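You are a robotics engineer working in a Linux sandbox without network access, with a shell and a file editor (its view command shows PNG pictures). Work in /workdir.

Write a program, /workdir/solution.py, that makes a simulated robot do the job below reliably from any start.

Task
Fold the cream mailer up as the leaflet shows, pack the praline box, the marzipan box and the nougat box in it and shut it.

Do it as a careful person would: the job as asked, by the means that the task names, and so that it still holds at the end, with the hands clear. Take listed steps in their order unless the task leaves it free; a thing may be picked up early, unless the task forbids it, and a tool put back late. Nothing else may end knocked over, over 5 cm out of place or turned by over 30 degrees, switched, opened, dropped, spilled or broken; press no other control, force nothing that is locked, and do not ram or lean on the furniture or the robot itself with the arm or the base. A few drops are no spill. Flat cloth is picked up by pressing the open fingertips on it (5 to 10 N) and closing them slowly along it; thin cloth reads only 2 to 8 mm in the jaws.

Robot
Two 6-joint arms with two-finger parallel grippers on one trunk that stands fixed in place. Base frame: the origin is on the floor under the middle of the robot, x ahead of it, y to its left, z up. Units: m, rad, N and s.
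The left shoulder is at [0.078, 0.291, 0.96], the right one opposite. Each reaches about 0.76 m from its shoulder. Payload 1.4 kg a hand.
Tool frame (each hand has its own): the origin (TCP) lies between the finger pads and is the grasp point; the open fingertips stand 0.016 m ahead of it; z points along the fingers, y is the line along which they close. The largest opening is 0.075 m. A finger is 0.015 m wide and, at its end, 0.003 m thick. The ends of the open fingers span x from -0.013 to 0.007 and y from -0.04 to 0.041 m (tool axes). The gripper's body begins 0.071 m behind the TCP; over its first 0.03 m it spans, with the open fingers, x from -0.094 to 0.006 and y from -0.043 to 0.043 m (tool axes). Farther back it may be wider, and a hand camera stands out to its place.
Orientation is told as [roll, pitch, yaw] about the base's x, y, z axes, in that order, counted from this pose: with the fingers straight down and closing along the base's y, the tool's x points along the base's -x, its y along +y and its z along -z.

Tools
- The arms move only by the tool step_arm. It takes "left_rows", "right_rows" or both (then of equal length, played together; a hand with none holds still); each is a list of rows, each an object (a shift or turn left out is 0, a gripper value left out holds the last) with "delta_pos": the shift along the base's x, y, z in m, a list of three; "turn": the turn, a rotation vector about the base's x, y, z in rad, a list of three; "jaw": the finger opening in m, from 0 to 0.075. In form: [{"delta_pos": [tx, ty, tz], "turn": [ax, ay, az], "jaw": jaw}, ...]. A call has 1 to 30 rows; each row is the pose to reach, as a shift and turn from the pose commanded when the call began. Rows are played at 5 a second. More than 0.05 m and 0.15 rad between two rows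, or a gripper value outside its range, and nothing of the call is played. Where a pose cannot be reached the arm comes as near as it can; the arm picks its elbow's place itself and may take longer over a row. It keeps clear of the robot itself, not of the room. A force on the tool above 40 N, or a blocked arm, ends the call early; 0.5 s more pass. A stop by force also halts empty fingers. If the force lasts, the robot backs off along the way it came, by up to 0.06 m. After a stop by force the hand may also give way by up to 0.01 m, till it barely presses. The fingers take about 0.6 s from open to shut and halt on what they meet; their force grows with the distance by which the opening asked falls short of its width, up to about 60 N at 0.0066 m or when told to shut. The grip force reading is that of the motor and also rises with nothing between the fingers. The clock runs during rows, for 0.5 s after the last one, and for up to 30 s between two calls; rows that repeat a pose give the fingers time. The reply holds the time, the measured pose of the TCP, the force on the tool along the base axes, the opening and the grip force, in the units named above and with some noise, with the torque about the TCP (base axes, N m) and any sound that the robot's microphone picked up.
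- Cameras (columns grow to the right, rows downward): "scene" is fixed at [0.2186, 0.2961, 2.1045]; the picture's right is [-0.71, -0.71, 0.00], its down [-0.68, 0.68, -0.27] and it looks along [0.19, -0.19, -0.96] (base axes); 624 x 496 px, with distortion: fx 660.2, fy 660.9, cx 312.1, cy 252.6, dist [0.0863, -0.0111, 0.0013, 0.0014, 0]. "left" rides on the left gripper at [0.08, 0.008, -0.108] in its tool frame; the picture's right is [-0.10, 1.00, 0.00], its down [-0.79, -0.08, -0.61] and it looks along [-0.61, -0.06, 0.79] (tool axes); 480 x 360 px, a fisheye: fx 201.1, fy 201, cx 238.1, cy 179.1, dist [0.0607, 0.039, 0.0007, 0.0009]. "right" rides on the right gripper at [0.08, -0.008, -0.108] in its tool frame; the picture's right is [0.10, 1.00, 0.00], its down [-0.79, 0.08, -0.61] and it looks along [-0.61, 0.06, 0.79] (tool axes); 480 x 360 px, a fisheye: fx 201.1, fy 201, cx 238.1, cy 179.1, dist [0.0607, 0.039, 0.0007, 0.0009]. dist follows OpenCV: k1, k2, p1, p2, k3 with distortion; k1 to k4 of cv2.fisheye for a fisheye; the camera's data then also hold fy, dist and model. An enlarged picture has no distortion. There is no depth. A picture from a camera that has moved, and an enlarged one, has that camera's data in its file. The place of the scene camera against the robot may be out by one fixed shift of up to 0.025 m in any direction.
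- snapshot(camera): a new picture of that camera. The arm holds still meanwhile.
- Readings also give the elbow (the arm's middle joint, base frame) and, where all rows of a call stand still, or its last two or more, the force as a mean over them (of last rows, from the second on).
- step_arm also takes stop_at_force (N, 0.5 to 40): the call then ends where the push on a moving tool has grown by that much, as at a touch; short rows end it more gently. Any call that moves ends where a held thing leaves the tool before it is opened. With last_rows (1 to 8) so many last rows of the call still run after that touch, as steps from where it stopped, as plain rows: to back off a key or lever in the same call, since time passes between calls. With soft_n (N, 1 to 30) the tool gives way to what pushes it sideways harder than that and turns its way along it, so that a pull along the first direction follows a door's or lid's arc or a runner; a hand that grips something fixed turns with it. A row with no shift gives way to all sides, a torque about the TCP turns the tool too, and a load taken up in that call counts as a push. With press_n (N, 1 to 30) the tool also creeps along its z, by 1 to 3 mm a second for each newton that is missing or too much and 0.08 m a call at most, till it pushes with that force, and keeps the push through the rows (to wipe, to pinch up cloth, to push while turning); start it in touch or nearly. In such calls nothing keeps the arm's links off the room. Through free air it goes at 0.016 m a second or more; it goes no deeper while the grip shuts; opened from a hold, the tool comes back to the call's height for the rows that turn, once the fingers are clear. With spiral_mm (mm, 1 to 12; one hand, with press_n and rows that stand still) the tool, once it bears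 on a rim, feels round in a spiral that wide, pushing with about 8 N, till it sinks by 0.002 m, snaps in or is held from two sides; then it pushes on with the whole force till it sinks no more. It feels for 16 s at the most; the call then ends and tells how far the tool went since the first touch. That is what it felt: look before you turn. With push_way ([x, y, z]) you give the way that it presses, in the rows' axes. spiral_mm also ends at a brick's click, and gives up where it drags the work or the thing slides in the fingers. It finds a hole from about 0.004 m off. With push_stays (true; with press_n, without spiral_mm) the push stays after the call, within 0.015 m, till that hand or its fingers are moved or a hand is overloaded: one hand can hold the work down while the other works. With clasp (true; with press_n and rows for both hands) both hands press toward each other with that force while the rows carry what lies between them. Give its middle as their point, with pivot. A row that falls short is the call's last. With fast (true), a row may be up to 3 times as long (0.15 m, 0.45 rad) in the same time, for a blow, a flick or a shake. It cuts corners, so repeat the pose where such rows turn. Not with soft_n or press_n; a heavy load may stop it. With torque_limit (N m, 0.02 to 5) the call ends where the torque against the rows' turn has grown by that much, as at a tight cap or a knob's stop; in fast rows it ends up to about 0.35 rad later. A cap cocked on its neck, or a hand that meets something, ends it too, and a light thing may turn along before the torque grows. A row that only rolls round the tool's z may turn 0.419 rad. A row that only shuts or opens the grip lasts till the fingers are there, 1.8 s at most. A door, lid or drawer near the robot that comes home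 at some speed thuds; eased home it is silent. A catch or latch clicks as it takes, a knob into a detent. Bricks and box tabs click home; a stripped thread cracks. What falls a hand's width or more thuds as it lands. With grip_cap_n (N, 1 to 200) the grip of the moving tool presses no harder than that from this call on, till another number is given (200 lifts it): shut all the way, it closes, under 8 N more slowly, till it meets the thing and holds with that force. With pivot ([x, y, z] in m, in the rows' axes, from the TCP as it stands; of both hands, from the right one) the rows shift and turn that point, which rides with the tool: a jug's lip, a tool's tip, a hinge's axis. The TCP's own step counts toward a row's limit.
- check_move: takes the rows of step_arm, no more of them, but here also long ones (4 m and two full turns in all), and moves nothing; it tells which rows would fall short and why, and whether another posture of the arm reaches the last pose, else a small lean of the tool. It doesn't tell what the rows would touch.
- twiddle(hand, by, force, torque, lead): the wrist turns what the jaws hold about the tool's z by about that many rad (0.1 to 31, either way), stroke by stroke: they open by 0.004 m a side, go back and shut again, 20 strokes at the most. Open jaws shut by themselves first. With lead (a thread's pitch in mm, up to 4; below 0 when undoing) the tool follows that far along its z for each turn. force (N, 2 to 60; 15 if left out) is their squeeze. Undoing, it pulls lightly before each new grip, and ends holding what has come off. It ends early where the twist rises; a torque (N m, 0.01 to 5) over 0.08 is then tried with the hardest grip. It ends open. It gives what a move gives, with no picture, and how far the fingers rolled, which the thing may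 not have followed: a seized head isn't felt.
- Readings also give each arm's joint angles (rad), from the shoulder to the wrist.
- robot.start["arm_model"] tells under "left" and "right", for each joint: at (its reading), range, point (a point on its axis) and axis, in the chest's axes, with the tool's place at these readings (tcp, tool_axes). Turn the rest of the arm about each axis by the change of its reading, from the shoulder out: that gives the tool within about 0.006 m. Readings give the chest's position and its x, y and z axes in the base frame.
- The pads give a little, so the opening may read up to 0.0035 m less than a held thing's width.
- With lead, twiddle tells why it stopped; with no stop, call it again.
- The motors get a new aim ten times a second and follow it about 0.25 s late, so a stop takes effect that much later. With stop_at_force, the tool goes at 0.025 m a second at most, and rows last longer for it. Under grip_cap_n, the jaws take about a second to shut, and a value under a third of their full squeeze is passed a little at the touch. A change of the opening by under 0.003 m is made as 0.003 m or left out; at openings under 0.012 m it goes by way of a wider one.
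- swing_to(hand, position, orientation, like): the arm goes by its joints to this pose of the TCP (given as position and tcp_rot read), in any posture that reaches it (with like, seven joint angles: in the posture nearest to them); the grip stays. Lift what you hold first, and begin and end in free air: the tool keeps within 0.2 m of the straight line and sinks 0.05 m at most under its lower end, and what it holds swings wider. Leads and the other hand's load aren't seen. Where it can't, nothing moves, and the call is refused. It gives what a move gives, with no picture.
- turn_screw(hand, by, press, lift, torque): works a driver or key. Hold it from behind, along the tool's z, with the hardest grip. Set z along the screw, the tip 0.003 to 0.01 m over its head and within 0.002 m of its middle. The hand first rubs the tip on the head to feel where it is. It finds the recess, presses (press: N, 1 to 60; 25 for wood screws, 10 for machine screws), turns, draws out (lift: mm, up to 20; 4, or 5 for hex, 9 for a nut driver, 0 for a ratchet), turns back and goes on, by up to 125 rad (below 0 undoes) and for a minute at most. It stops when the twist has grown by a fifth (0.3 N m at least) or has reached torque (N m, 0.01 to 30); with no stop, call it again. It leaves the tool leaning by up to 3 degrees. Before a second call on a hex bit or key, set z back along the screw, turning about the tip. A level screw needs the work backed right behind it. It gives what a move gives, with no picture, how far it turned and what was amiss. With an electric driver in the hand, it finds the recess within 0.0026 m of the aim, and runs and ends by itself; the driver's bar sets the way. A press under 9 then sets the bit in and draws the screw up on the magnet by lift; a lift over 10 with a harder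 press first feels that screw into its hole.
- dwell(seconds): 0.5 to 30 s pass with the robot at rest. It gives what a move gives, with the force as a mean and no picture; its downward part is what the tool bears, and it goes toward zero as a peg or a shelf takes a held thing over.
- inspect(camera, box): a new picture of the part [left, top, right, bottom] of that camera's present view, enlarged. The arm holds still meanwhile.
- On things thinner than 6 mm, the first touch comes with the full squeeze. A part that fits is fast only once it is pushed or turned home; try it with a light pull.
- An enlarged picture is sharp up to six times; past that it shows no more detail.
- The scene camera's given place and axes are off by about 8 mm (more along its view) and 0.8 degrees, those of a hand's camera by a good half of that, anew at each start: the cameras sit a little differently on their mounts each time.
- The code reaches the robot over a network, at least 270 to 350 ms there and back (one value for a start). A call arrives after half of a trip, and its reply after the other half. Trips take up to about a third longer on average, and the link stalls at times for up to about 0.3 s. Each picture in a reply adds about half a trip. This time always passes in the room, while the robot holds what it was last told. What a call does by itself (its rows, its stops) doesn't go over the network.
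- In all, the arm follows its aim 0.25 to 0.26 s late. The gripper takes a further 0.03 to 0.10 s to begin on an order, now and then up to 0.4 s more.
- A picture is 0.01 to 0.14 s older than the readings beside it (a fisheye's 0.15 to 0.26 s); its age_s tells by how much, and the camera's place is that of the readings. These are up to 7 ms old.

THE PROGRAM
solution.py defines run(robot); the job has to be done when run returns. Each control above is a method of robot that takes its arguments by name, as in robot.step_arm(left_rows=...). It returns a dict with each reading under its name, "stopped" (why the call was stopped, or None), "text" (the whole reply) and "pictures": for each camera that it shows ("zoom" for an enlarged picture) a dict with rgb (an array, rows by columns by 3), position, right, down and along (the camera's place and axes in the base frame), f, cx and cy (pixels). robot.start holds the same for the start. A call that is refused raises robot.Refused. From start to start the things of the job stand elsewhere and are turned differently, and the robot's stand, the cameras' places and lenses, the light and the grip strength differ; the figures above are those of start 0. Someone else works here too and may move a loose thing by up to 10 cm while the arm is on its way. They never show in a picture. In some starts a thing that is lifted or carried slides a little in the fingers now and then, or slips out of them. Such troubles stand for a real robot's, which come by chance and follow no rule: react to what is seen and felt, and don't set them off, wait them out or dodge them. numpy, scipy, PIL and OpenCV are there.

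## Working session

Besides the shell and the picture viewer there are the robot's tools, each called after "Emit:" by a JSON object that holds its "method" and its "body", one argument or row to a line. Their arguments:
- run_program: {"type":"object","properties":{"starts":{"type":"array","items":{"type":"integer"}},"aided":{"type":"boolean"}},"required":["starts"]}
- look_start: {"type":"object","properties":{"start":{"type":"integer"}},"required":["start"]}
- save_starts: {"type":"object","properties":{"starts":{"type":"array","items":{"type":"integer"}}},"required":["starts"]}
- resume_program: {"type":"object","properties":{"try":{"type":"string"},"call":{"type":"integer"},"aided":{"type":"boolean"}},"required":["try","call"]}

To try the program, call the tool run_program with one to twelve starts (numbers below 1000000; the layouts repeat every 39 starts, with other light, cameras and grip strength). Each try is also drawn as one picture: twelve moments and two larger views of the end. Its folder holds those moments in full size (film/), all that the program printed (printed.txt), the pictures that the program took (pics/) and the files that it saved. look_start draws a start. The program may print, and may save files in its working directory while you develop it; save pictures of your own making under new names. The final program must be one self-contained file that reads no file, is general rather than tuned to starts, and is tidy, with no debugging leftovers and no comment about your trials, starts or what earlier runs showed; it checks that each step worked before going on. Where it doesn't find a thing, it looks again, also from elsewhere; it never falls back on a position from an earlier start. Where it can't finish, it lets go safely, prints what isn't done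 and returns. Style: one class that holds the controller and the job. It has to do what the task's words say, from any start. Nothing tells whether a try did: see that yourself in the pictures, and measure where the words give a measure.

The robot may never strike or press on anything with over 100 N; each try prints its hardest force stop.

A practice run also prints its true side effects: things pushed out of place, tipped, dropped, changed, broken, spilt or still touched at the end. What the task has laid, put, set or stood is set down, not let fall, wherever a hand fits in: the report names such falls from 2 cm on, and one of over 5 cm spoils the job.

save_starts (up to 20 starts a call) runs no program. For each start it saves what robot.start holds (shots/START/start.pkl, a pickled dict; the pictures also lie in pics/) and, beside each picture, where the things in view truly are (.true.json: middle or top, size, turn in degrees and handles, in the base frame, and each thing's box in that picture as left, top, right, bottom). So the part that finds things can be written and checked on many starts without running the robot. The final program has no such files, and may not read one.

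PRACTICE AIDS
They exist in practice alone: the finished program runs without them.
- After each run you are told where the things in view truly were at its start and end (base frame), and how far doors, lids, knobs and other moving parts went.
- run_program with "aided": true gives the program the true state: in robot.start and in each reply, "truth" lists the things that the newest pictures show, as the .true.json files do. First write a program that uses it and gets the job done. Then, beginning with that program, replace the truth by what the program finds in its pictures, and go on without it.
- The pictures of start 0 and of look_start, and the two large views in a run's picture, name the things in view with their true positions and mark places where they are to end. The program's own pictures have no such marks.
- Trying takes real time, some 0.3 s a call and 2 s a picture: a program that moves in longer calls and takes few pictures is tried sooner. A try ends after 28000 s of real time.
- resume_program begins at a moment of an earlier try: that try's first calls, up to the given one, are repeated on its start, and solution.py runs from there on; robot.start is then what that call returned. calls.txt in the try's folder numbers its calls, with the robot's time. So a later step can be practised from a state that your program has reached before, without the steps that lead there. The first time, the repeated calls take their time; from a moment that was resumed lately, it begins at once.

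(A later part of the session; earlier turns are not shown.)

```bash
cd /workdir; sed -n 520,1010p dev/job.py
```

```text
            points = self.body(hand, view["q"] if hand == view["hand"] else self.read_joints(hand), self.reading[hand + "_width"])
            glove, ahead = points[:len(HAND)], unit(points - view["place"]) @ view["axes"][:, 2] > 0
            parts = [HAND_SIDE[:, 1] > 0, HAND_SIDE[:, 1] < 0, (HAND_SIDE[:, 1] == 0) & (HAND[:, 0] < 0.01)]
            parts = [glove[part & ahead[:len(HAND)]] for part in parts]
            if hand != view["hand"]:
                parts += [glove[(HAND[:, 0] > 0.01) & ahead[:len(HAND)]], points[len(HAND):][ahead[len(HAND):]]]
            for part in parts:
                if len(part) > 2:
                    cv2.fillConvexPoly(free, cv2.convexHull(np.int32(project(view, part))), 0)
        return cv2.erode(free, np.ones((7, 7)), borderValue=0)

    def snap(self, camera):
        return self.make_view(camera, self.robot.snapshot(camera=camera)["pictures"][camera])

    def camera_pose(self, view, state):
        hand = view["hand"]
        place, axes = self.true_pose(hand, view["q"], state)
        twisted = axes @ turn(state[ARM[hand]][12:15])
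        return place + axes @ TIP + twisted @ (self.lens[hand][0] - TIP), twisted @ self.lens[hand][1]

    def seat_camera(self, hand, views):
        """Find how the camera sits on the hand from the outline of the open fingers."""
        outline = []
        for s in (1, -1):
            outline += [(6.5, s * (37.5 + np.interp(z, (-40, -11, 16), (18.6, 6.6, 1.9))), z, 0, s, 0.3)
                        for z in range(13, -41, -2)]
            outline += [(np.interp(z, (-21, 0, 16), (-31.6, -18.1, -4.6)), s * 37.5, z, 0, -s, 0)
                        for z in np.arange(13, -21, -1.5)]
            outline += [(6.5, s * y, 14.5, 0, 0, 1) for y in (38.2, 38.5, 38.8, 39.1)]
        points, outward = np.split(np.array(outline) / 1000, 2, axis=1)
        image = np.mean([view["smooth"].max(2) for view in views], 0)
        prior, change = 1 / np.array([0.005] * 3 + [0.004] * 3) ** 2, np.zeros(6)

        def seated(change):
            return self.mount[hand][0] + change[3:], turn(change[:3]) @ self.mount[hand][1]

        def pixels(change, points):
            return project(dict(views[0], **dict(zip(("place", "axes"), seated(change)))), points)

        shifts = np.stack(np.meshgrid(*[np.arange(-0.018, 0.0181, 0.0015)] * 3), -1).reshape(-1, 1, 3)
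        inner, outer = (np.log(sample(image, pixels(change, points + d * outward - shifts)) + 15) for d in (-1.5, 1.5))
        change[3:] = shifts[np.argmax(np.minimum(outer - inner, 0.5).mean(1))]
        for reach in (4, 3, 2, 2):
            seen = pixels(change, points)
            normal, steps = unit(pixels(change, points + outward) - seen), np.arange(-reach - 1, reach + 1.1, 0.25)
            line = sample(image, seen[:, None] + steps[:, None] * normal[:, None])
            rise, steps = line[:, 8:] - line[:, :-8], steps[4:-4]
            best = np.argmax(rise / np.sqrt(line[:, :-8] + 20) * np.exp(-0.5 * (steps / (reach + 1)) ** 2), 1)
            found, clear, scale = seen + steps[best, None] * normal, rise.max(1) > 20, max(reach / 4, 0.4)
            for _ in range(3):
                miss, *nudged = [((pixels(change + d, points) - found) * normal).sum(1)
                                 for d in np.r_[np.zeros((1, 6)), np.eye(6) * 1e-5]]
                jac, weight = (nudged - miss) / 1e-5, clear / (1 + (miss / scale) ** 2) ** 2 / scale ** 2 / 6
                change -= np.linalg.solve(jac * weight @ jac.T + np.diag(prior), jac @ (weight * miss) + prior * change)
        self.lens[hand] = seated(change)
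        return np.mean(clear & (np.abs(miss) < 1))

    def edge_points(self, rots, shifts, eye, pick=slice(None)):
        """The edges of the faces that the eye sees and the outsides of the creases, with their directions along and outward."""
        rot, crease = rots[EDGE_PANEL[pick]], EDGE_CREASE[pick]
        points, along, out = (np.einsum("nij,nj->ni", rot, a[pick]) for a in (EDGE_POINT, EDGE_ALONG, EDGE_OUT))
        points += shifts[EDGE_PANEL[pick]]
        face = rot[:, :, 2] * np.sign(np.einsum("ni,ni->n", rot[:, :, 2], eye - points))[:, None]
        bend = out - np.einsum("nij,nj->ni", rots[PARENTS[EDGE_PANEL[pick]]], EDGE_OUT[pick])
        sharp = np.linalg.norm(bend, axis=1) > 0.6
        face[crease] = out[crease] = unit(bend[crease] + 1e-9)
        return points + HALF_CARD * face, along, out, sharp | ~crease

    @staticmethod
    def crossings(rots, shifts, eye, points):
        """For each panel and point, how far along the line from the eye to the point the panel is met."""
        origin = np.einsum("kji,kj->ki", rots, eye - shifts)[:, None]
        rays = np.einsum("kji,nj->kni", rots, points - eye)
        far = -origin[..., 2] / np.where(np.abs(rays[..., 2]) < 1e-9, 1e-9, rays[..., 2])
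        inside = covered(MASKS, origin[..., :2] + far[..., None] * rays[..., :2], np.arange(len(rots))[:, None])
        return np.where(inside & (far > 0), far, np.inf)

    def edges_in_sight(self, view, state, every=1):
        """Which edges the picture should show, their places, and their pixels and outward directions in it."""
        rots, shifts = self.frames(state)
        pick = np.arange(0, len(EDGE_PANEL), every)
        points, along, out, real = self.edge_points(rots, shifts, view["place"], pick)
        met = self.crossings(rots, shifts, view["place"], points)
        cut = np.flatnonzero(~EDGE_CREASE[pick])
        met[EDGE_PANEL[pick[cut]], cut] = np.inf
        seen = project(view, points)
        tangent = project(view, points + 0.001 * along) - seen
        normal = unit(tangent[:, ::-1] * (1, -1))
        side = ((project(view, points + 0.001 * out) - seen) * normal).sum(1)
        good = real & (met.min(0) > 0.998) & ((np.abs(side) > 0.06) | EDGE_CREASE[pick])
        normal[side < 0] *= -1
        return pick[good], points[good], seen[good], normal[good]

    @staticmethod
    def pixel_values(image, pixels, *index):
        rows, cols = image.shape[-2:]
        return image[index + (np.clip(pixels[..., 1] + 0.5, 0, rows - 1).astype(int), np.clip(pixels[..., 0] + 0.5, 0, cols - 1).astype(int))]

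    def match_edges(self, view, state, reach):
        """The pixels at which the expected edges are found, along their normals, and how many were looked for."""
        pick, _, seen, normal = self.edges_in_sight(view, state)
        free = self.pixel_values(view["free"], seen) > 0
        pick, seen, normal = pick[free], seen[free], normal[free]
        if len(pick) == 0:
            return pick, seen, normal, 0
        steps = np.arange(-reach - 2, reach + 2.1, 0.5)
        pixels = seen[:, None] + steps[:, None] * normal[:, None]
        line = sum(sample(view["smooth"], pixels + d * normal[:, None, ::-1] * (1, -1)) for d in (-1.2, 0, 1.2)) / 3
        blue, steps, index = line[..., 2], steps[2:-2], np.arange(len(pick))
        drop = blue[:, :-4] - blue[:, 4:]
        strength = np.maximum(drop, -0.5 * drop) / (np.maximum(blue[:, :-4], blue[:, 4:]) + 15) * self.pixel_values(view["free"], pixels[:, 2:-2])
        best = np.clip(np.argmax(strength * np.exp(-0.5 * (steps / (reach + 1)) ** 2), 1), 1, len(steps) - 2)
        drop *= np.sign(drop[index, best])[:, None]
        for _ in range(2):
            best = np.clip(best + np.argmax([drop[index, best + d] for d in (-1, 0, 1)], 0) - 1, 1, len(steps) - 2)
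        a, b, c = (drop[index, best + d] for d in (-1, 0, 1))
        offset = steps[best] + 0.5 * np.clip(0.5 * (a - c) / np.minimum(a - 2 * b + c, -1e-3), -1, 1)
        good = strength[index, best] > 0.07
        return pick[good], (seen + offset[:, None] * normal)[good], normal[good], len(pick)

    @staticmethod
    def edge_maps(view, spread):
        """By the direction out of the card and by pixel, how much speaks for an edge within so many pixels."""
        shade, maps = np.log(cv2.GaussianBlur(view["smooth"][..., 2], (0, 0), 0.6) + 15), []
        across, down = (cv2.Sobel(shade, cv2.CV_32F, dx, 1 - dx) / 4 for dx in (1, 0))
        for angle in range(0, 360, 20):
            drop, slant = -across * cosd(angle) - down * sind(angle), np.abs(across * sind(angle) - down * cosd(angle))
            edge = np.float32(np.clip((np.maximum(drop, -0.5 * drop) - 0.8 * slant - 0.03) / 0.22, 0, 1) * view["free"])
            edge = cv2.GaussianBlur(cv2.dilate(edge, cv2.getStructuringElement(cv2.MORPH_ELLIPSE, (2 * spread + 1,) * 2)), (0, 0), spread / 2)
            maps.append((edge - 0.6 * cv2.blur(edge, (41, 41)) - 0.1) * view["free"])
        return np.array(maps)

    def support(self, views, state, moves=np.zeros((1, 2))):
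        """How much the pictures speak for this state, with the mailer shifted by each of these moves."""
        total = 0
        for view in views:
            _, points, _, normal = self.edges_in_sight(view, state, 2)
            ways = np.round(np.arctan2(normal[:, 1], normal[:, 0]) * 9 / np.pi).astype(int) % 18
            total += self.pixel_values(view["maps"], project(view, points + np.c_[moves, 0 * moves[:, 0]][:, None]), ways).sum(1)
        return total

    def search(self, views):
        """Find the place and the loose creases' angles roughly, within what is allowed for them."""
        spread, mean, state = np.sqrt(np.diag(self.cov)), self.state, self.state.copy()

        def around(k, step):
            return mean[k] + step * np.arange(-int(3 * spread[k] / step), int(3 * spread[k] / step) + 1)

        for size, step, angle in ((3, 0.005, 0.06), (2, 0.003, 0.035)):
            for view in views:
                view["maps"] = self.edge_maps(view, size)
            spots, best = np.array(list(product(around(PLACE.start, step), around(PLACE.start + 1, step)))), -np.inf
            yaws = around(PLACE.stop - 1, angle)
            if size == 2:
                spots, yaws = spots[np.abs(spots - state[PLACE][:2]).max(1) < 0.012], yaws[np.abs(yaws - state[PLACE][2]) < 0.12]
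            trial = state.copy()
            for trial[PLACE.stop - 1] in yaws:
                doubt = (((np.c_[spots, np.full(len(spots), trial[PLACE][2])] - mean[PLACE]) / spread[PLACE]) ** 2).sum(1)
                scores = self.support(views, trial, spots - trial[PLACE][:2]) - doubt
                if scores.max() > best:
                    best, state[PLACE] = scores.max(), (*spots[scores.argmax()], trial[PLACE][2])
            for k in FOLD.start + np.flatnonzero(spread[FOLD] > 0.03):
                angles, scores = around(k, angle), []
                for state[k] in angles:
                    scores.append(self.support(views, state)[0] - 0.7 * ((state[k] - mean[k]) / spread[k]) ** 2)
                state[k] = angles[np.argmax(scores)]
        return state

    def edge_system(self, view, state, match):
        """Distances of the model's edges from the matched ones in pixels, and their derivatives."""
        pick, found, normal, _ = match
        rots, shifts = self.frames(state)
        points = self.edge_points(rots, shifts, view["place"], pick)[0]
        seen = project(view, points)
        slope = np.stack([((project(view, points + d) - seen) * normal).sum(1) for d in np.eye(3) * 1e-5], 1) / 1e-5
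        jac = np.zeros((len(pick), len(state)))
        jac[:, PLACE] = np.c_[slope[:, :2], np.cross(points - shifts[0], slope)[:, 2]]
        for k, name in enumerate(NAMES[1:], 1):
            hinge = rots[k] @ np.r_[PANELS[name][1], 0] / 1000 + shifts[k]
            axis = rots[k] @ np.r_[PANELS[name][2], 0]
            jac[:, FOLD.start + k] = np.cross(points - hinge, slope) @ axis * CARRIES[k][EDGE_PANEL[pick]]
        jac[:, ARM[view["hand"]]] = -np.c_[np.cross(points - view["place"], slope), slope] @ view["twists"]
        return ((seen - found) * normal).sum(1), jac

    def camera_twists(self, view, state):
        place, axes = self.camera_pose(view, state)
        moved = [self.camera_pose(view, state + d) for d in np.eye(len(state))[ARM[view["hand"]]] * 1e-4]
        return np.array([np.r_[cv2.Rodrigues(r @ axes.T)[0].ravel(), p - place] for p, r in moved]).T / 1e-4

    def loosen(self, shift, yaw, folds=np.zeros(len(NAMES))):
        """Allow for what may have moved since the last picture, in mm and degrees."""
        self.cov += np.diag(np.r_[np.zeros(PLACE.start), shift / 1000, shift / 1000, np.radians(np.r_[yaw, folds])] ** 2)

    def track(self, views, reaches=(4, 3, 2, 2), start=None):
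        """Refine the whole estimate on these pictures; gives the share of the expected edges that fit."""
        mean, cov = self.state.copy(), self.cov.copy()
        for view in views:
            block = np.arange(len(mean))[ARM[view["hand"]]]
            mean[block[15:]] = cov[block[15:]] = cov[:, block[15:]] = 0
            cov[block, block] += (ARM_SPREAD * np.where(np.arange(21) < 15, 0.02, 1)) ** 2
        state, prior = (mean if start is None else start).copy(), np.linalg.inv(cov)
        for reach in reaches:
            for view in views:
                view["place"], view["axes"] = self.camera_pose(view, state)
                view["twists"] = self.camera_twists(view, state)
            matches, scale = [self.match_edges(view, state, reach) for view in views], max(reach / 4, 0.6)
            for _ in range(3):
                info, pull, misses = prior.copy(), prior @ (state - mean), []
                for view, match in zip(views, matches):
                    view["place"], view["axes"] = self.camera_pose(view, state)
                    miss, jac = self.edge_system(view, state, match)
                    weight = 1 / (1 + (miss / scale) ** 2) ** 2 / (2.5 * scale) ** 2
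                    info += jac.T * weight @ jac
                    pull += jac.T @ (weight * miss)
                    misses.append(miss)
                state -= np.linalg.solve(info, pull)
        self.state, self.cov = state, np.linalg.inv(info)
        return (np.abs(np.concatenate(misses)) < 1).sum() / max(60, sum(match[3] for match in matches))

    def top_view(self, view, height, pitch):
        """The picture as a map of the level plane at this height, where the map is seen, and its points."""
        xs, ys = np.arange(0.06, 0.86, pitch), np.arange(-0.56, 0.72, pitch)
        points = np.stack(np.broadcast_arrays(xs[None], ys[:, None], height), -1)
        pixels, rays = project(view, points), unit(points - view["place"])
        rows, cols = view["rgb"].shape[:2]
        seen = (rays @ view["axes"][:, 2] > 0.35) & (rays[..., 2] < -0.3) & (self.pixel_values(view["free"], pixels) > 0)
        seen &= (pixels > 1).all(-1) & (pixels < (cols - 2, rows - 2)).all(-1)
        return sample(view["smooth"], pixels), seen, points

    def tints(self, view):
        """By pixel, against the table's wood and on a log scale: how light it is in red, and its green and blue against its red."""
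        def split(colour):
            shade = np.log(colour + 12)
            return shade - shade[..., :1] * (0, 1, 1)

        colour, seen, points = self.top_view(view, TABLE, 0.008)
< truncated lines 237-245 >
...urn look_up(GAPS.min(0), self.local(points) / 1000) > 30

    def find_table_edge(self, views):
        """Where the table begins: ahead of that line the wood's grain runs across, and no joints of the floor show."""
        rough, count = 0, 0
        for view in views:
            colour, seen, points = self.top_view(view, TABLE, 0.004)
            shade = np.log(colour[..., 0] + 12)
            seen = cv2.erode(np.uint8(seen & self.off_blank(points) & (np.abs(points[..., 1] - 0.3) < 0.26)), np.ones((7, 3)))[2:]
            rough, count = rough + ((np.abs(shade[2:] - shade[:-2]) > 0.08) * seen).sum(0), count + seen.sum(0)
        share, xs = rough / (count + 10.0), points[0, :, 0]
        steps = [np.minimum(share[k - 6:k], 0.3).mean() - share[k:k + 8].mean() if 0.12 < x < 0.4 else 0 for k, x in enumerate(xs)]
        return max(xs[np.argmax(steps)] * (max(steps) > 0.08), PLATFORM[0][0] + PLATFORM[2][0])

    def find_leaflet(self, view):
        """A block round the leaflet, whose foot is the near side of the largest pale patch beyond the blank, or None."""
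        _, seen, points = self.top_view(view, TABLE, 0.004)
        tints = sample(self.tints(view), project(view, points))
        pale = seen & (tints[..., 2] > 0.4) & (tints[..., 0] > -0.3) & self.off_blank(points)
        pale &= (points[..., 0] > self.state[PLACE][0]) & (points[..., 1] > -0.35)
        count, labels, stats, _ = cv2.connectedComponentsWithStats(cv2.morphologyEx(np.uint8(pale), cv2.MORPH_OPEN, np.ones((3, 3))))
        if count < 2 or stats[1:, cv2.CC_STAT_AREA].max() < 300:
            return None
        patch, feet = points[np.isin(labels, 1 + np.flatnonzero(stats[1:, cv2.CC_STAT_AREA] >= 300))], []
        for yaw in np.radians(np.arange(-40, 41)):
            turned = patch @ turn(UP * yaw)
            feet.append((yaw, turned[turned[:, 0] < np.percentile(turned[:, 0], 0.5) + 0.012]))
        yaw, foot = max(feet, key=lambda foot: len(foot[1]))
        low, high = foot.min(0), foot.max(0)
        return turn(UP * yaw) @ (low[0] + 0.1, (low[1] + high[1]) / 2, TABLE), yaw, np.array([0.1, (high[1] - low[1]) / 2 + 0.02, 0.3])

    def treat_evidence(self, view, name):
        """By pixel, how much its colour is that of this treat's box."""
        def above(value, limit, width):
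            return np.clip((value - limit) / width + 0.5, 0, 1)

        light, green, blue = np.moveaxis(self.tints(view), -1, 0)
        weight = np.float32(view["free"]) * (blue < 0.3) + 1e-3
        light = light - cv2.blur(light * weight, (91, 91)) / cv2.blur(weight, (91, 91))
        if name == "nougat box":
            return above(green, 0.2, 0.2) * above(green - 0.7 * blue, -0.04, 0.16)
        if name == "marzipan box":
            return above(-green, 0.08, 0.12) * above(-blue, 0.25, 0.3) * above(light, -0.15, 0.2)
        return above(-light, 0.28, 0.3) * above(-blue, -0.3, 0.2) * above(-green, -0.02, 0.1)

    def search_treat(self, view, name, height):
        """Best match of a treat box's top at this height with the patches of its colour: score, place and turn."""
        pitch, half = 0.004, TREATS[name]
        _, seen, points = self.top_view(view, height, pitch)
        evidence = np.float32(sample(self.treat_evidence(view, name), project(view, points)))
        evidence = np.where(seen, evidence, np.float32(0.3))
        offsets, best = np.stack(np.meshgrid(*[np.arange(-16, 17) * pitch] * 2), -1), (0.0, points[0, 0], 0.0)
        for yaw in np.radians(np.arange(0, 180, 10)):
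            spots = offsets @ turn(UP * yaw)[:2, :2]
            beyond = np.abs(spots) - half[:2]
            shapes = [(beyond < 0).all(-1)] + [(beyond[..., k] > 0.009) & (beyond[..., k] < 0.022) & (beyond[..., 1 - k] < 0) & (s * spots[..., k] > 0)
                                               for k in (0, 1) for s in (1, -1)]
            inside, *sides = (cv2.filter2D(evidence, -1, np.float32(shape / shape.sum())) for shape in shapes)
            score = (inside - np.max(sides, 0)) * (points[..., 0] > self.table_edge) * (points[..., 1] > -0.5)
            row, col = np.unravel_index(score.argmax(), score.shape)
            if score[row, col] > best[0]:
                best = (float(score[row, col]), points[row, col], yaw)
        return best

    def fit_treat(self, views, name, centre, yaw):
        """Refine a treat box's place and turn by its outline; gives them, and how clear the outline is."""
        corners = np.array(list(product((-1, 1), repeat=3))) * TREATS[name]
        maps = [cv2.morphologyEx(np.float32(self.treat_evidence(view, name)), cv2.MORPH_CLOSE, np.ones((3, 3))) for view in views]
        for step, band in ((0.004, 4), (0.002, 2.5), (0.001, 1.5), (0.0005, 1.5)):
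            moves, total, count = np.array(list(product(range(-3, 4), repeat=3))) * (step, step, 20 * step), 0, 0
            for view, evidence in zip(views, maps):
                solid = corners @ turn(UP * yaw).T
                hull = solid[cv2.convexHull(np.float32(project(view, centre + solid)), returnPoints=False)[:, 0]]
                points = np.concatenate([np.linspace(a, b, 2 + int(np.linalg.norm(b - a) / 0.004))[1:-1] for a, b in zip(hull, np.roll(hull, -1, 0))])
                seen = project(view, centre + points)
                along = np.concatenate([np.diff(seen, axis=0), seen[:1] - seen[-1:]])
                normal = unit(along[:, ::-1] * (1, -1))
                normal *= np.sign(((seen - seen.mean(0)) * normal).sum(1))[:, None]
                shown = self.pixel_values(view["free"], seen) > 0
                spun = (points[:, 0] + 1j * points[:, 1]) * np.exp(1j * moves[:, 2:]) + moves[:, :2] @ [[1], [1j]]
                pixels = project(view, centre + np.stack(np.broadcast_arrays(spun.real, spun.imag, points[:, 2]), -1))
                inside, outside = (sum(sample(evidence, pixels + s * part * band * normal) for part in (0.5, 1.2)) / 2 for s in (-1, 1))
                total, count = total + (inside - outside) @ shown, count + max(shown.sum(), 0.4 * len(shown))
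            best = np.argmax(total)
            centre, yaw = centre + np.r_[moves[best, :2], 0], yaw + moves[best, 2]
        return total[best] / count, centre, yaw

    def search_blank(self, view):
        """Best match of the blank's outline with the pale card on the wood: score and place."""
        pitch, size = 0.005, 65
        colour, seen, points = self.top_view(view, TABLE, pitch)
        pale = np.log((colour[..., 2] + 6) / (colour[..., 0] + 6))
        seen &= colour.max(-1) > 60
        if seen.sum() < 2000:
            return 0.0, np.zeros(3)
        low, high = np.percentile(pale[seen], (20, 85))
        middle = low + max(0.5 * (high - low), 0.3)
        evidence = np.float32(np.clip((pale - middle) / 0.15, -1, 1) * seen)
        evidence = cv2.copyMakeBorder(evidence, size, size, size, size, cv2.BORDER_CONSTANT)
        offsets = np.stack(np.meshgrid(*[np.arange(-size, size + 1) * pitch] * 2), -1)
        best = (0.0, np.zeros(3))
        for yaw in np.radians(np.arange(-180, 180, 4)):
            card = np.uint8(covered(BLANK, offsets @ turn(UP * yaw)[:2, :2]))
            around = cv2.dilate(card, np.ones((11, 11))) - card
            rim = card - cv2.erode(card, np.ones((11, 11)))
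            inside = cv2.matchTemplate(evidence, np.float32((card + 2 * rim) / (card + 2 * rim).sum()), cv2.TM_CCORR)
            outside = cv2.matchTemplate(evidence, np.float32(around / around.sum()), cv2.TM_CCORR)
            score = np.maximum(inside, 0) * np.maximum(-outside, 0)
            row, col = np.unravel_index(score.argmax(), score.shape)
            if score[row, col] > best[0]:
                best = (float(score[row, col]), np.r_[points[row, col, :2], yaw])
        return best

    # ---- keeping clear ----

    def scene(self, folds, place=None, tip=("front", 0.0)):
        """The panels' frames with these crease angles, at this place, with the floor tipped up about a crease."""
        state = self.state.copy()
        state[PLACE] = state[PLACE] if place is None else place
        for name, angle in folds.items():
            state[FOLD][NAMES.index(name)] = np.radians(angle)
        (rots, shifts), k = self.frames(state), NAMES.index(tip[0])
        hinge, rot = rots[0] @ HINGES[k] + shifts[0], turn(-np.radians(tip[1]) * rots[0] @ AXES[k])
        return rot @ rots, hinge + (shifts - hinge) @ rot.T

    def body(self, hand, q, jaw):
        """Points on the hand and the forearm."""
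        place, axes = self.true_pose(hand, q)
        joints = self.forward(hand, q)[2]
        centres = np.r_[np.linspace(joints[2], joints[3], 6), joints[4:]]
        return np.r_[place + (HAND + jaw * HAND_SIDE) @ axes.T, (centres[:, None] + 0.042 * BALL).reshape(-1, 3)]

    def obstacle(self, hand):
        return cKDTree(self.body(hand, self.last[hand]["q"], self.last[hand]["jaw"]))

    def room(self, points, scene, touch, other):
        """The least spare distance in mm. touch tells, by panel, how much of the fingers may meet it."""
        rots, shifts = scene
        reach = np.r_[(TIP[2] - HAND[:, 2]) * 1000, np.full(len(points) - len(HAND), 1e3)]
        local = (points - shifts[:, None]) @ rots
        gaps = np.hypot(look_up(GAPS, local, np.arange(len(NAMES))[:, None]) / 2, local[..., 2] * 1000) - 5
        for name in touch.keys() & NAMES:
            gaps[NAMES.index(name), reach < touch[name]] = np.inf
        spare = [gaps.min(), (points[reach >= touch.get("table", 0), 2].min() - TABLE) * 1000 - 4]
        low = points[:, 2].min() - 0.02
        for name, (centre, yaw, half) in self.blocks.items():
            if centre[2] + half[2] > low:
                near = points[reach >= touch.get(name, 0)]
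                spare.append((np.abs((near - centre) @ turn(UP * yaw)) - half).max(1).min() * 1000 - (3 if name in TREATS else 8))
        if other is not None:
            spare.append(other.query(points[::2], distance_upper_bound=0.06)[0].min() * 1000 - 22)
        return min(spare)

    def slack(self, hand, q):
        """How far the joints are from their stops, on a scale like that of the room."""
        limits = self.chain[hand]["limits"]
        return 70 * (np.minimum(q - limits[:, 0], limits[:, 1] - q) - (0.1, 0.1, 0.2, 0.08, 0.15, 0.08)).min()

    def rehearse(self, hand, aims, other=None, least=0.0):
        """The spare room at each aim, up to the first that cannot be taken, and the arm's points there."""
        q, spares, bodies = self.chain[hand]["rest"], [], []
        for aim in aims:
            place = aim["point"] - aim["axes"] @ aim["at"]
            glove = place + (HAND + aim["jaw"] * HAND_SIDE) @ aim["axes"].T
            if aim["axes"][2, 2] > 0.35 or self.room(glove, aim["scene"], aim.get("touch", {}), other) < max(least, 0):
                break
            q, possible = self.joints_for(hand, place, aim["axes"], q)
            if not possible or self.slack(hand, q) < 0:
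                break
            points = self.body(hand, q, aim["jaw"])
            spare = self.room(points, aim["scene"], aim.get("touch", {}), other)
            if spare < 0:
                break
            spares.append(min(spare, self.slack(hand, q), 12))
            bodies.append(points)
        return spares, bodies

    def go_to(self, hand, aim):
        """Bring the hand to the aim through free air, by the first way that is clear."""
        place, axes = self.true_pose(hand, self.last[hand]["q"])
        scene, other, best = self.scene({}), self.obstacle(OTHER[hand]), (-np.inf, None)
        for rise, fall in ((0, 0), (0, 0.06), (0.06, 0), (0.06, 0.06), (0, 0.13), (0.13, 0), (0.13, 0.13), (0.2, 0.2)):
            way = [dict(point=place + axes @ TIP + rise * UP)] * (rise > 0)
            way += [dict(aim, point=aim["point"] + fall * UP, swing=True)] + [aim] * (fall > 0)
            try:
                rows = self.plan(hand, way, 30)[1:]
            except Setback:
                continue
            spares = [self.room(self.body(hand, row["q"], row["jaw"]), scene, {}, other) for row in rows]
            score = np.minimum(np.array(spares) - np.minimum(np.arange(len(rows)), np.arange(len(rows))[::-1]).clip(0, 3) * 3, 0).sum()
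            if score > best[0]:
                best = (score, way)
            if score == 0:
                break
        if best[0] < -25: print('  tight way', hand, round(best[0], 0))
        self.travel({hand: best[1] or [dict(aim, swing=True)]})

    def vantage(self, hand, target, far, ahead, aside, spin=0):
        """An aim that points the open hand at the target from so far off, leant back and outward by these angles, or None."""
        across, scene = unit(np.cross(target - self.chain[hand]["points"][0], UP)), self.scene({})
        wanted = turn(np.radians([SIGN[hand] * aside, -ahead, 0])) @ turn(UP * np.radians(SIGN[hand] * spin)) @ DOWNWARD
        for lean in np.radians((0, 8, -8, 16, -16, 24, -24, 32, 40)):
            axes = turn(across * lean) @ wanted
            aim = dict(point=target - far * axes[:, 2], axes=axes, at=TIP, jaw=0.075, scene=scene)
            if aim["point"][2] > TABLE + 0.08 and sum(self.rehearse(hand, [aim], self.obstacle(OTHER[hand]))[0]) > 8:
                return aim
        return None

    def park(self, hand, first=0):
        """Stand off to the hand's own side, with the camera on the mailer."""
        rots, shifts = self.scene({})
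        middle = ((rots[EDGE_PANEL] @ EDGE_POINT[..., None])[..., 0] + shifts[EDGE_PANEL]).mean(0)
        for way in (PARKS * 2)[first:]:
            aim = self.vantage(hand, middle, *way)
            if aim:
                return self.go_to(hand, aim)
        raise Setback(f"the {hand} hand finds no place to look from")

    # ---- keeping track of things ----

    def survey(self):
        """Find the blank, learn each arm's errors from pictures of it, and find what stands round it."""
        self.travel({hand: [self.lookout(0.31, -0.25 * SIGN[hand], 0)] for hand in HANDS})
        for hand, *spot in LOOKOUTS:
            self.travel({hand: [self.lookout(*spot)]})
            score, self.state[PLACE] = self.search_blank(self.snap(hand))
            print('blank', round(score, 2), self.state[PLACE] * [1000, 1000, 57.3])
            if score > 0.3:
                break
        else:
            raise Setback("the mailer is nowhere to be seen")
        for hand in HANDS:
            self.calibrate(hand)
        self.take_bearings(self.snap("left"))
        views = []
        for spot in ((0.31, 0.3, -4), (0.4, 0.17, 35)):
            self.travel({"left": [self.lookout(*spot)]})
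            views.append(self.snap("left"))
        self.table_edge = self.find_table_edge(views)
        leaflet = self.find_leaflet(views[-1])
        if leaflet:
            self.blocks["leaflet"] = leaflet
        self.park("left")
        for name in TREATS:
            if name not in self.blocks:
                self.find_treat(name)
        frame = turn(UP * self.blocks["marzipan box"][1])
```

```bash
cd /workdir; sed -n 1010,1420p dev/job.py
```

```text
        frame = turn(UP * self.blocks["marzipan box"][1])
        spots = np.array([self.blocks[name][0] for name in TREATS]) @ frame
        self.blocks["board"] = (frame @ np.r_[(spots.min(0) + spots.max(0))[:2] / 2, TABLE + BOARD / 2], self.blocks["marzipan box"][1],
                                np.r_[np.ptp(spots, axis=0)[:2] / 2 + (0.043, 0.07), BOARD / 2])
        self.look()

    @staticmethod
    def lookout(x, y, lean):
        return dict(point=np.array([x, y, TABLE + 0.25]), axes=turn(np.radians([0, -lean, 0])) @ DOWNWARD, jaw=0.075, swing=True)

    def calibrate(self, hand):
        """Picture the flat blank from several postures of the arm, until it has lain still meanwhile."""
        for _ in range(3):
            self.park(hand)
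            views, home = [self.snap(hand)], self.true_pose(hand, self.last[hand]["q"])
            for way in SURVEY_WAYS:
                aim = self.vantage(hand, self.world(np.array([0, 50, 0])) - (0.02, 0.04 * SIGN[hand], 0), *way)
                if aim:
                    self.go_to(hand, aim)
                    views.append(self.snap(hand))
            self.go_to(hand, dict(point=home[0] + home[1] @ TIP, axes=home[1]))
            views.append(self.snap(hand))
            before, after = (self.search_blank(view)[1] for view in (views[0], views[-1]))
            self.state[PLACE] = after
            if self.apart(before, after) < 0.02:
                break
        print(hand, len(views), 'seat', round(self.seat_camera(hand, views), 2), end=' ')
        self.loosen(50, 20)
        for view in views:
            self.take_bearings(view)

    def take_bearings(self, view):
        """Refine the estimate on a picture of the flat blank, however far off the arm's errors still put it."""
        self.pose_view(view)
        (score, place), before, start = self.search_blank(view), (self.state.copy(), self.cov.copy()), self.state.copy()
        if score > 0.15 and self.apart(place, start[PLACE]) < 0.1:
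            start[PLACE] = np.r_[place[:2], start[PLACE][2] + wrapped(place[2] - start[PLACE][2])]
        fit = self.track([view], (16, 10, 6, 4, 2.5, 2), start)
        print(f'{score:.2f}/{fit:.2f}', end=' ')
        if fit < 0.45:
            self.state, self.cov = before

    @staticmethod
    def apart(first, second):
        """How far two places of the mailer put its parts from each other."""
        return np.linalg.norm(np.r_[first[:2] - second[:2], 0.12 * wrapped(first[2] - second[2])])

    def locate(self, views):
        """Find the mailer's place and creases in these pictures, whether or not the last step came off. Gives the fit."""
        expected, found = (self.state.copy(), self.cov.copy()), []
        free = np.array([name not in self.latched for name in NAMES]) & ~self.led()
        change = (self.state[FOLD] - self.seen) * free
        doubt = np.maximum(np.abs(change) / 2.5, np.radians(np.where(free, 5, 2.5)) * (np.abs(self.state[FOLD]) > 0.1))
        doubt = np.sqrt(np.maximum(doubt ** 2 - np.diag(self.cov)[FOLD], 0)) * [name not in self.latched for name in NAMES]
        chained = np.abs(change[PARENTS]).max() > 0.45
        for shift, yaw, share in ((6, 3, 1.0), (36, 10, 0.8)):
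            for undone in (0, 0.5, 1) if chained else (0,):
                self.state, self.cov = expected[0].copy(), expected[1].copy()
                self.state[FOLD] -= undone * change
                self.loosen(shift, yaw, np.degrees(doubt))
                fit = self.track(views, start=self.search(views))
                found.append((share * self.support(views, self.state)[0] - 8 * (undone > 0), fit, self.state, self.cov))
            _, fit, self.state, self.cov = max(found, key=lambda result: result[0])
            if fit > 0.55:
                break
        if fit < 0.3:
            self.state, self.cov = expected
            return fit
        self.seen = self.state[FOLD].copy()
        self.rests.update({name: self.fold(name) for name, led in zip(NAMES, self.led()) if not led})
        rots, shifts = self.scene({})
        for hand, (name, _) in self.held.items():
            (place, axes), k = self.true_pose(hand, self.last[hand]["q"]), NAMES.index(name)
            self.held[hand] = name, ((place + axes @ TIP - shifts[k]) @ rots[k], rots[k].T @ axes)
        return fit

    def led(self):
        """Which creases lie between the floor and a pinched panel."""
        return CARRIES[:, [NAMES.index(name) for name, _ in self.held.values()]].any(1)

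    def glance(self, hand):
        """Check on the mailer from where the hand is."""
        expected = self.state[PLACE].copy()
        if self.locate([self.snap(hand)]) < 0.2 or self.apart(expected, self.state[PLACE]) > 0.025:
            raise Setback("the mailer is not where it was")

    def look(self):
        """Stand off with the free hands and see how the mailer is, from elsewhere if need be."""
        free = [hand for hand in HANDS if hand not in self.held]
        for first in range(len(PARKS)):
            for hand in free:
                self.park(hand, first)
            if self.locate([self.snap(hand) for hand in free]) > 0.3:
                return
            self.loosen(20, 8, [10 * (name not in self.latched and abs(self.fold(name)) > 6) for name in NAMES])
        raise Setback("the mailer cannot be made out")

    def spot_treat(self, view, name):
        """Note where this picture shows a treat's box, if it does."""
        score, centre, yaw = self.search_treat(view, name, TABLE + 0.022)
        old = self.blocks.get(name)
        moved = old is not None and np.linalg.norm((centre - old[0])[:2]) > 0.02
        height = TABLE + TREATS[name][2] + BOARD * (not moved) if moved or old is None else old[0][2]
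        clear, centre, yaw = self.fit_treat([view], name, np.r_[centre[:2], height], yaw)
        print(f'{name[:3]} {score:.2f}/{clear:.2f}', end=' ')
        if score > 0.3 and clear > 0.35:
            self.blocks[name] = (centre, yaw, np.array(TREATS[name]))
            return True
        return False

    def find_treat(self, name):
        """Look for a treat's box where it was seen last, then all over the table; the other loose ones are noted too."""
        spots = [self.blocks[name][0][:2]] if name in self.blocks else []
        for x, y in spots + SEARCH_SPOTS:
            aim = self.vantage("right", np.array([x, y, TABLE]), 0.23, 12, 0)
            if aim:
                self.go_to("right", aim)
                view = self.snap("right")
                seen = [other for other in TREATS if other not in self.packed and self.spot_treat(view, other)]
                if name in seen:
                    return
        raise Setback(f"the {name} is nowhere to be seen")

    # ---- ways of handling the card ----

    def course(self, *stops, step=8):
        """Crease angles in small steps from the present ones through the stops."""
        path = [{name: self.fold(name) for stop in stops for name in stop}]
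        for stop in stops:
            start = path[-1]
            count = 1 + int(max(abs(angle - start[name]) for name, angle in stop.items()) / step)
            path += [{name: angle + (stop.get(name, angle) - angle) * (i + 1) / count for name, angle in start.items()}
                     for i in range(count)]
        return path

    def at_rest(self, path):
        """Where the creases spring back to after this course."""
        rests = {name: self.rests[name] for name in path[0]}
        for folds in path:
            for name, angle in folds.items():
                way = np.sign(angle - rests[name])
                if abs(angle - rests[name]) > ELASTIC:
                    rests[name] = way * max(way * rests[name], min(way * KEPT * (angle - way * ELASTIC), way * angle - ELASTIC))
        return rests

    def effort(self, name, aim, folds, rests, press):
        """The force and torque at a pinch that hold the creases bent and press the floor on the table."""
        (rots, shifts), point, rows, wanted = aim["scene"], aim["point"], [], []
        for k in np.flatnonzero(CARRIES[1:, NAMES.index(name)]) + 1:
            hinge, axis = rots[k] @ HINGES[k] + shifts[k], rots[k] @ AXES[k]
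            rows.append(np.r_[np.cross(axis, point - hinge), axis] / 0.01)
            bent = folds.get(NAMES[k], self.fold(NAMES[k])) - rests.get(NAMES[k], self.rests[NAMES[k]])
            wanted.append(SPRING[k] * np.radians(np.clip(bent, -YIELD, YIELD)) / 0.01)
        on_floor = np.block([[rots[0].T, np.zeros((3, 3))], [np.cross(rots[0].T, point - shifts[0]), rots[0].T]])
        spread = np.array([2, 2, 2, 0.25, 0.5, 0.15])
        rows = np.r_[rows, on_floor / spread[:, None], np.eye(6)[3:] / 0.4]
        return np.linalg.lstsq(rows, np.r_[wanted, 0, 0, -press / spread[2], np.zeros(6)])[0]

    @staticmethod
    def pinches(name):
        """Ways to pinch a panel: the fingertips' spot and the tool's axes on the flat blank."""
        if name == "lid":
            for s, angle, v, side in product((1, -1), (0, 6, 12, 24, 36), (0.161, 0.169, 0.177), (1, -1)):
                into = -np.array([s * cosd(angle), sind(angle), 0])
                across = side * np.cross(UP, into)
                yield np.array([s * 0.068, v, 0]), np.c_[across, np.cross(into, across), into]
            return
        _, hinge, axis, outline = PANELS[name]
        outline, mask = np.array(outline) / 1000, MASKS[NAMES.index(name)]
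        centre, out = (outline.min(0) + outline.max(0)) / 2, np.array([-axis[1], axis[0]])
        for angle in np.arange(-105, 106, 7.5):
            into = -turn(UP * np.radians(angle)) @ np.r_[out, 0]
            across = np.cross(UP, into)
            for share in (0, -0.14, 0.14, -0.28, 0.28):
                line = centre + across[:2] * share * np.ptp(outline @ across[:2]) - np.outer(np.arange(120) / 1000, into[:2])
                spot = line[np.argmin(covered(mask, line))] + 0.021 * into[:2]
                if covered(mask, spot + 0.008 * BALL[:, :2]).all() and (spot - np.array(hinge) / 1000) @ out > 0.018:
                    for side in (1, -1):
                        yield np.r_[spot, 0], np.c_[side * across, np.cross(into, side * across), into]

    @staticmethod
    def on_panel(name, grasp, scene, jaw=0.0, back=0.0, **more):
        """An aim that rides with a panel, `back` behind the grasp along the fingers."""
        (spot, grip), rot, shift = grasp, scene[0][NAMES.index(name)], scene[1][NAMES.index(name)]
        return dict(point=rot @ (spot - back * grip[:, 2]) + shift, axes=rot @ grip, at=TIP, jaw=jaw, scene=scene,
                    touch=dict.fromkeys([name] + [side + " wing" for side in HANDS if name == "lid"], 72), **more)

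    def find_hold(self, hand, bodies, scenes, spots):
        """Aims for pressing the card down with the shut fingers, clear of the other arm's way."""
        other, best = cKDTree(np.concatenate(bodies + [self.obstacle(OTHER[hand]).data])), (-np.inf, None)
        for spot in spots:
            touch = {name: 14 for name, mask in zip(NAMES, MASKS) if covered(mask, np.array(spot) / 1000 + 0.02 * BALL[:, :2]).any()}
            touch["table"] = 14
            point = self.world(np.r_[spot, 4.0])
            away = (point - self.chain[hand]["points"][0])[:2]
            for way in HOLD_WAYS:
                cost = np.linalg.norm(np.subtract(spot, spots[0])) / 8 + max(0, np.hypot(*way[1:]) - 12) / 2.5
                axes = self.basis() @ self.attitude(*way)
                if 12 - cost <= best[0] or np.linalg.norm(away - 0.2 * axes[:2, 2]) > 0.52:
                    continue
                aim = dict(point=point, axes=axes, at=TIP, jaw=0.0, touch=touch)
                aims = [dict(aim, scene=scene) for scene in scenes[::-1]] + [dict(aim, point=point + h * UP, scene=scenes[0]) for h in (0.02, 0.05)]
                spares = self.rehearse(hand, aims, other, best[0] + cost)[0]
                if len(spares) == len(aims) and min(spares) - cost > best[0]:
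                    best = (min(spares) - cost, aim)
        if best[1] is None:
            raise Setback(f"the {hand} hand finds no spot to hold the mailer down")
        return best[1]

    def press(self, hand, aim, force):
        self.go_to(hand, dict(aim, point=aim["point"] + 0.05 * UP))
        self.move({hand: [dict(aim, point=aim["point"] + 0.01 * UP), dict(aim, load=np.r_[-force * UP, 0, 0, 0], pace=4)]}, 15)

    def let_go(self, *hands):
        """Take pressing fingers off the card."""
        tips = {hand: place + axes @ TIP for hand in hands for place, axes in [self.pose(hand)]}
        self.move({hand: [dict(point=tip + 0.004 * UP), dict(point=tip + 0.05 * UP)] for hand, tip in tips.items()}, 15)

    def plan_grip(self, hand, name, start, scenes, bodies):
        """The roomiest pinch on this panel that the hand can keep through the scenes, clear of the other arm's way."""
        other, best = cKDTree(np.concatenate(bodies + [np.zeros((1, 3))])), (0.0, None)
        for grasp in self.pinches(name):
            spares, bodies = self.rehearse(hand, [self.on_panel(name, grasp, scene, 0.003) for scene in scenes], other)
            come = len(spares) == len(scenes) and self.bodies(hand, [self.on_panel(name, grasp, start, OPEN, back) for back in (0, 0.022, self.clear_of(name))])
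            if come:
                best = max(best, (min(come[0], *spares) + 300 * min(0.065, other.query(bodies[0])[0].min()), grasp), key=lambda way: way[0])
        if best[1] is None:
            raise Setback(f"the {hand} hand cannot take the {name}")
        return best[1]

    @staticmethod
    def clear_of(name):
        """How far behind a pinch the fingers are clear of the card."""
        return 0.085 if name == "lid" else 0.045

    def pinch(self, hand, name, grasp):
        self.go_to(hand, self.on_panel(name, grasp, self.scene({}), OPEN, self.clear_of(name)))
        self.glance(hand)
        scene = self.scene({})
        self.steer(hand, [self.on_panel(name, grasp, scene, OPEN, back) for back in (self.clear_of(name), 0)], pace=12)
        self.held[hand] = name, grasp
        self.move({hand: [self.on_panel(name, grasp, scene, 0.008, rows=3, ease=True), self.on_panel(name, grasp, scene, rows=5)]}, trimmed=True)
        self.check_pinch(hand)

    def gripping(self, hand):
        return self.reading[hand + "_width"] > 0.001

    def check_pinch(self, hand):
        if not self.gripping(hand):
            raise Setback(f"the {hand} hand does not have the {self.held[hand][0]}")

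    def holding(self, hand, scene, press=0.0, **more):
        return self.on_panel(*self.held[hand], scene, load=np.r_[-press * UP, 0, 0, 0], **more)

    def lead(self, hand, path, press=0.0, stay=0):
        """Lead the creases along the course by the pinched panel, and stay at its end for so many seconds."""
        (name, grasp), aims = self.held[hand], []
        for count, folds in enumerate(path, 1):
            aim = self.on_panel(name, grasp, self.scene(folds), folds=folds)
            aims.append(dict(aim, load=self.effort(name, aim, folds, self.at_rest(path[:count]), press)))
        self.move({hand: aims + [dict(aims[-1], rows=2 + 5 * stay)]}, 10)
        self.rests.update(self.at_rest(path))
        self.check_pinch(hand)

    def relax(self, hand):
        """Ease the creases back to where they rest."""
        self.lead(hand, self.course({name: self.rests[name] for name, led in zip(NAMES, self.led()) if led}))

    def tow(self, hand, goal):
        """Draw the mailer over the table by the pinched panel."""
        places = self.route(goal)
        aims = [self.on_panel(*self.held[hand], self.scene({}, place)) for place in places]
        self.move({hand: aims + [dict(aims[-1], rows=2)]}, 15)
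        self.state[PLACE] = places[-1]
        self.check_pinch(hand)

    def release(self, hand):
        (name, grasp), scene = self.held.pop(hand), self.scene({})
        self.move({hand: [self.on_panel(name, grasp, scene, OPEN, rows=4), self.on_panel(name, grasp, scene, OPEN, self.clear_of(name))]}, 12)

    # ---- moving the mailer ----

    def leeway(self, places):
        """For each place of the mailer, how far it keeps from the things round it, in mm."""
        card = self.edge_points(*self.scene({}, np.zeros(3)), UP, slice(None, None, 4))[0]
        points = (card[:, 0] + 1j * card[:, 1]) * np.exp(1j * places[:, 2:]) + places[:, :2] @ [[1], [1j]]
        spare = (np.minimum(points.real.mean(1) - 0.02, places[:, 0] + 0.03) - self.table_edge) * 1000
        for centre, yaw, half in self.blocks.values():
            near = (points - centre[:2] @ [1, 1j]) * np.exp(-1j * yaw)
            beside = np.maximum(np.abs(near.real) - half[0], np.abs(near.imag) - half[1])
            spare = np.minimum(spare, np.maximum(beside, card[:, 2] - centre[2] - half[2]).min(1) * 1000)
        return spare

    def suppose(self, places, plan):
        """The first of these places at which the plan can be made, and that plan."""
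        state, last = self.state.copy(), dict(self.last)
        for place in places:
            self.state[PLACE] = place
            try:
                return place, plan()
            except Setback:
                continue
            finally:
                self.state, self.last = state.copy(), dict(last)
        raise Setback("the hands find no place where they can work on the mailer")

    def places_near(self, x, y, yaw, inset=0.06):
        """Free places for the standing mailer, so far in from the table's edge; the nearest to this one first."""
        steps = np.array(list(product((0, -0.025, 0.025, -0.05), (0, 0.04, -0.04, 0.08, 0.12, 0.16, 0.2), (0, -10, 10, -20))))
        steps = steps[np.argsort(np.linalg.norm(steps / (0.025, 0.05, 9), axis=1), kind="stable")]
        places = (steps + (x, y, yaw)) * (1, 1, np.pi / 180)
        return places[(self.leeway(places) > 15) & (places[:, 0] > self.table_edge + inset)][:14]

    def flat_places(self):
        """Free places at which the right hand reaches the wing and can lead it over; the best first."""
        wanted = np.clip(self.table_edge + 0.07, 0.335, 0.365)
        places = np.array([(x, y, np.radians(-107 - (x - 0.325) * 200)) for x in np.arange(0.315, 0.38, 0.01) for y in np.arange(0.16, 0.33, 0.02)])
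        cost = np.hypot(2 * (places[:, 0] - wanted), places[:, 1] - 0.2) + 0.01 * np.maximum(25 - self.leeway(places), 0)
        return places[np.argsort(cost)[:8]]

    def arrange(self, plan, places):
        """Make the plan, after bringing the mailer to the first of the places that allows it if it cannot be made here."""
        for _ in range(10):
            try:
                return self.suppose([self.state[PLACE].copy()], plan)[1]
            except Setback:
                self.bring(self.suppose(places(), plan)[0])
                self.look()
        raise Setback("the mailer does not come to where the hands can work on it")

    def bring(self, goal):
        """Take the mailer toward this place: by a wall or wing if one can be pinched, else by pressing on it."""
        scenes = [self.scene({}, place) for place in self.route(goal)[::-4]]
        ways = list(product(["front"] * (self.fold("front") > 50) + [side + " wing" for side in HANDS if self.fold("back") > 20], HANDS))
        for name, hand in ways:
            try:
                grasp = self.plan_grip(hand, name, self.scene({}), scenes, [])
            except Setback:
                continue
            self.pinch(hand, name, grasp)
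            self.tow(hand, goal)
            return self.release(hand)
        self.slide(self.route(goal))

    def route(self, goal):
        """Places in small steps from the blank's present one to the goal, round what is in the way."""
        start, best = self.state[PLACE].copy(), (np.inf, None)
        start[2] = goal[2] + wrapped(start[2] - goal[2])
        parts = np.linspace(0, 1, 13)[1:, None]
        for *shift, share in [(0, 0, 0.5)] + list(product(np.arange(-0.12, 0.121, 0.04), np.arange(-0.08, 0.161, 0.04), (0, 0.25, 0.5, 0.75, 1))):
            via = np.r_[(start[:2] + goal[:2]) / 2 + shift, start[2] + share * (goal[2] - start[2])]
            places = np.r_[[start], start + parts * (via - start), via + parts * (goal - via)]
            length = np.cumsum(np.r_[0, np.linalg.norm(np.diff(places, axis=0) * (1, 1, 0.15), axis=1)])
            if length[-1] < best[0]:
                spare = self.leeway(places)
                cost = length[-1] + 0.02 * np.maximum(min(25, spare[0], spare[-1]) - 3 - spare, 0).max()
                steps = np.linspace(0, length[-1], 2 + int(length[-1] / 0.012))
                if cost < best[0]:
                    best = (cost, np.array([np.interp(steps, length, column) for column in places.T]).T)
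        return best[1]

    def slide(self, places, force=8.0):
        """Press the blank with both hands and draw it along as many of the places as they can follow."""
        spots = np.stack(np.meshgrid(np.arange(-0.2, 0.21, 0.02), np.arange(-0.1, 0.27, 0.02)), -1).reshape(-1, 2)
        raised = CARRIES[np.abs(self.state[FOLD]) > 0.15].any(0)
        flat = BLANK * (GAPS[raised].min(0, initial=255) > 60)
        spots = spots[covered(flat, spots[:, None] + 0.016 * BALL[:, :2]).all(1)] @ [1, 1j]
        turns, middles = np.exp(1j * places[:, 2:]), places[:, :2] @ [[1], [1j]]
        tracks = spots * turns + middles
        tracks += SLIP * (tracks - tracks[0])
        under = (tracks - middles) / turns
        astray = ~covered(flat, np.stack([under.real, under.imag], -1)[:, :, None] + 0.01 * BALL[:, :2]).all(-1)
        strain = {}
        for hand in HANDS:
            far = np.abs(tracks - self.chain[hand]["points"][0][:2] @ [1, 1j])
            strain[hand] = np.max([(far - 0.44) / 0.16, (0.32 - far) / 0.08, astray * 2.0,
                                   (max(0.28, self.table_edge + 0.02) + 0.03 - tracks.real) / 0.03], 0)
        apart = tracks[:, :, None] - tracks[:, None]
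        worst = np.maximum(np.maximum(strain["left"][:, :, None], strain["right"][:, None]),
                           np.maximum((0.25 - np.abs(apart)) / 0.07, (0.2 - apart.imag) / 0.08))
        worst = np.maximum.accumulate(worst)
        count = np.sum(worst.min((1, 2)) < 1)
        if count < 2:
            raise Setback("the hands cannot both reach the blank")
        picks, ways = np.unravel_index(worst[count - 1].argmin(), worst.shape[1:]), {}
        for hand, pick in zip(HANDS, picks):
            track = np.c_[tracks[:count, pick].real, tracks[:count, pick].imag, np.full(count, TABLE + 0.004)]
            ways[hand] = [dict(point=point, axes=self.leant(hand, point), at=TIP, jaw=0.0,
                               load=np.r_[force * (0.4 * unit(step) - UP), 0, 0, 0])
                          for point, step in zip(track, np.gradient(track, axis=0) + 1e-9)]
        for hand in sorted(HANDS, key=lambda hand: -self.obstacle(OTHER[hand]).query(ways[hand][0]["point"] + 0.1 * UP)[0]):
            self.go_to(hand, dict(ways[hand][0], point=ways[hand][0]["point"] + 0.04 * UP, load=np.zeros(6)))
        self.move({hand: [dict(way[0], point=way[0]["point"] + 0.01 * UP, load=np.zeros(6), rows=3),
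                          dict(way[0], load=np.r_[-force * UP, 0, 0, 0], rows=4)] for hand, way in ways.items()})
        self.move({hand: way + [dict(way[-1], rows=2), dict(way[-1], load=np.r_[-force * UP, 0, 0, 0], rows=2)]
                   for hand, way in ways.items()})
        self.let_go(*HANDS)
        self.loosen(500 * self.apart(places[0], places[count - 1]) ** 0.5 / 12, 5)
        self.state[PLACE] = places[count - 1]

    def leant(self, hand, point):
        """Fingers down, with the wrist leant toward the shoulder by as much as the distance asks."""
        way = point - self.chain[hand]["points"][0]
        lean = np.interp(np.hypot(*way[:2]), (0.4, 0.48, 0.62), (0, 8, 36))
        return turn(UP * np.arctan2(way[1], way[0])) @ turn(np.radians([0, -lean, 0])) @ DOWNWARD

    # ---- the back and front walls ----

    def by_flap(self, name, axes, far, height, jaw=28, force=(0, 0), aside=0.0, **more):
        """An aim for the outer fingertip, so far out from a flat flap's crease and so high."""
        out, _, middle = outer_edge(name)
```

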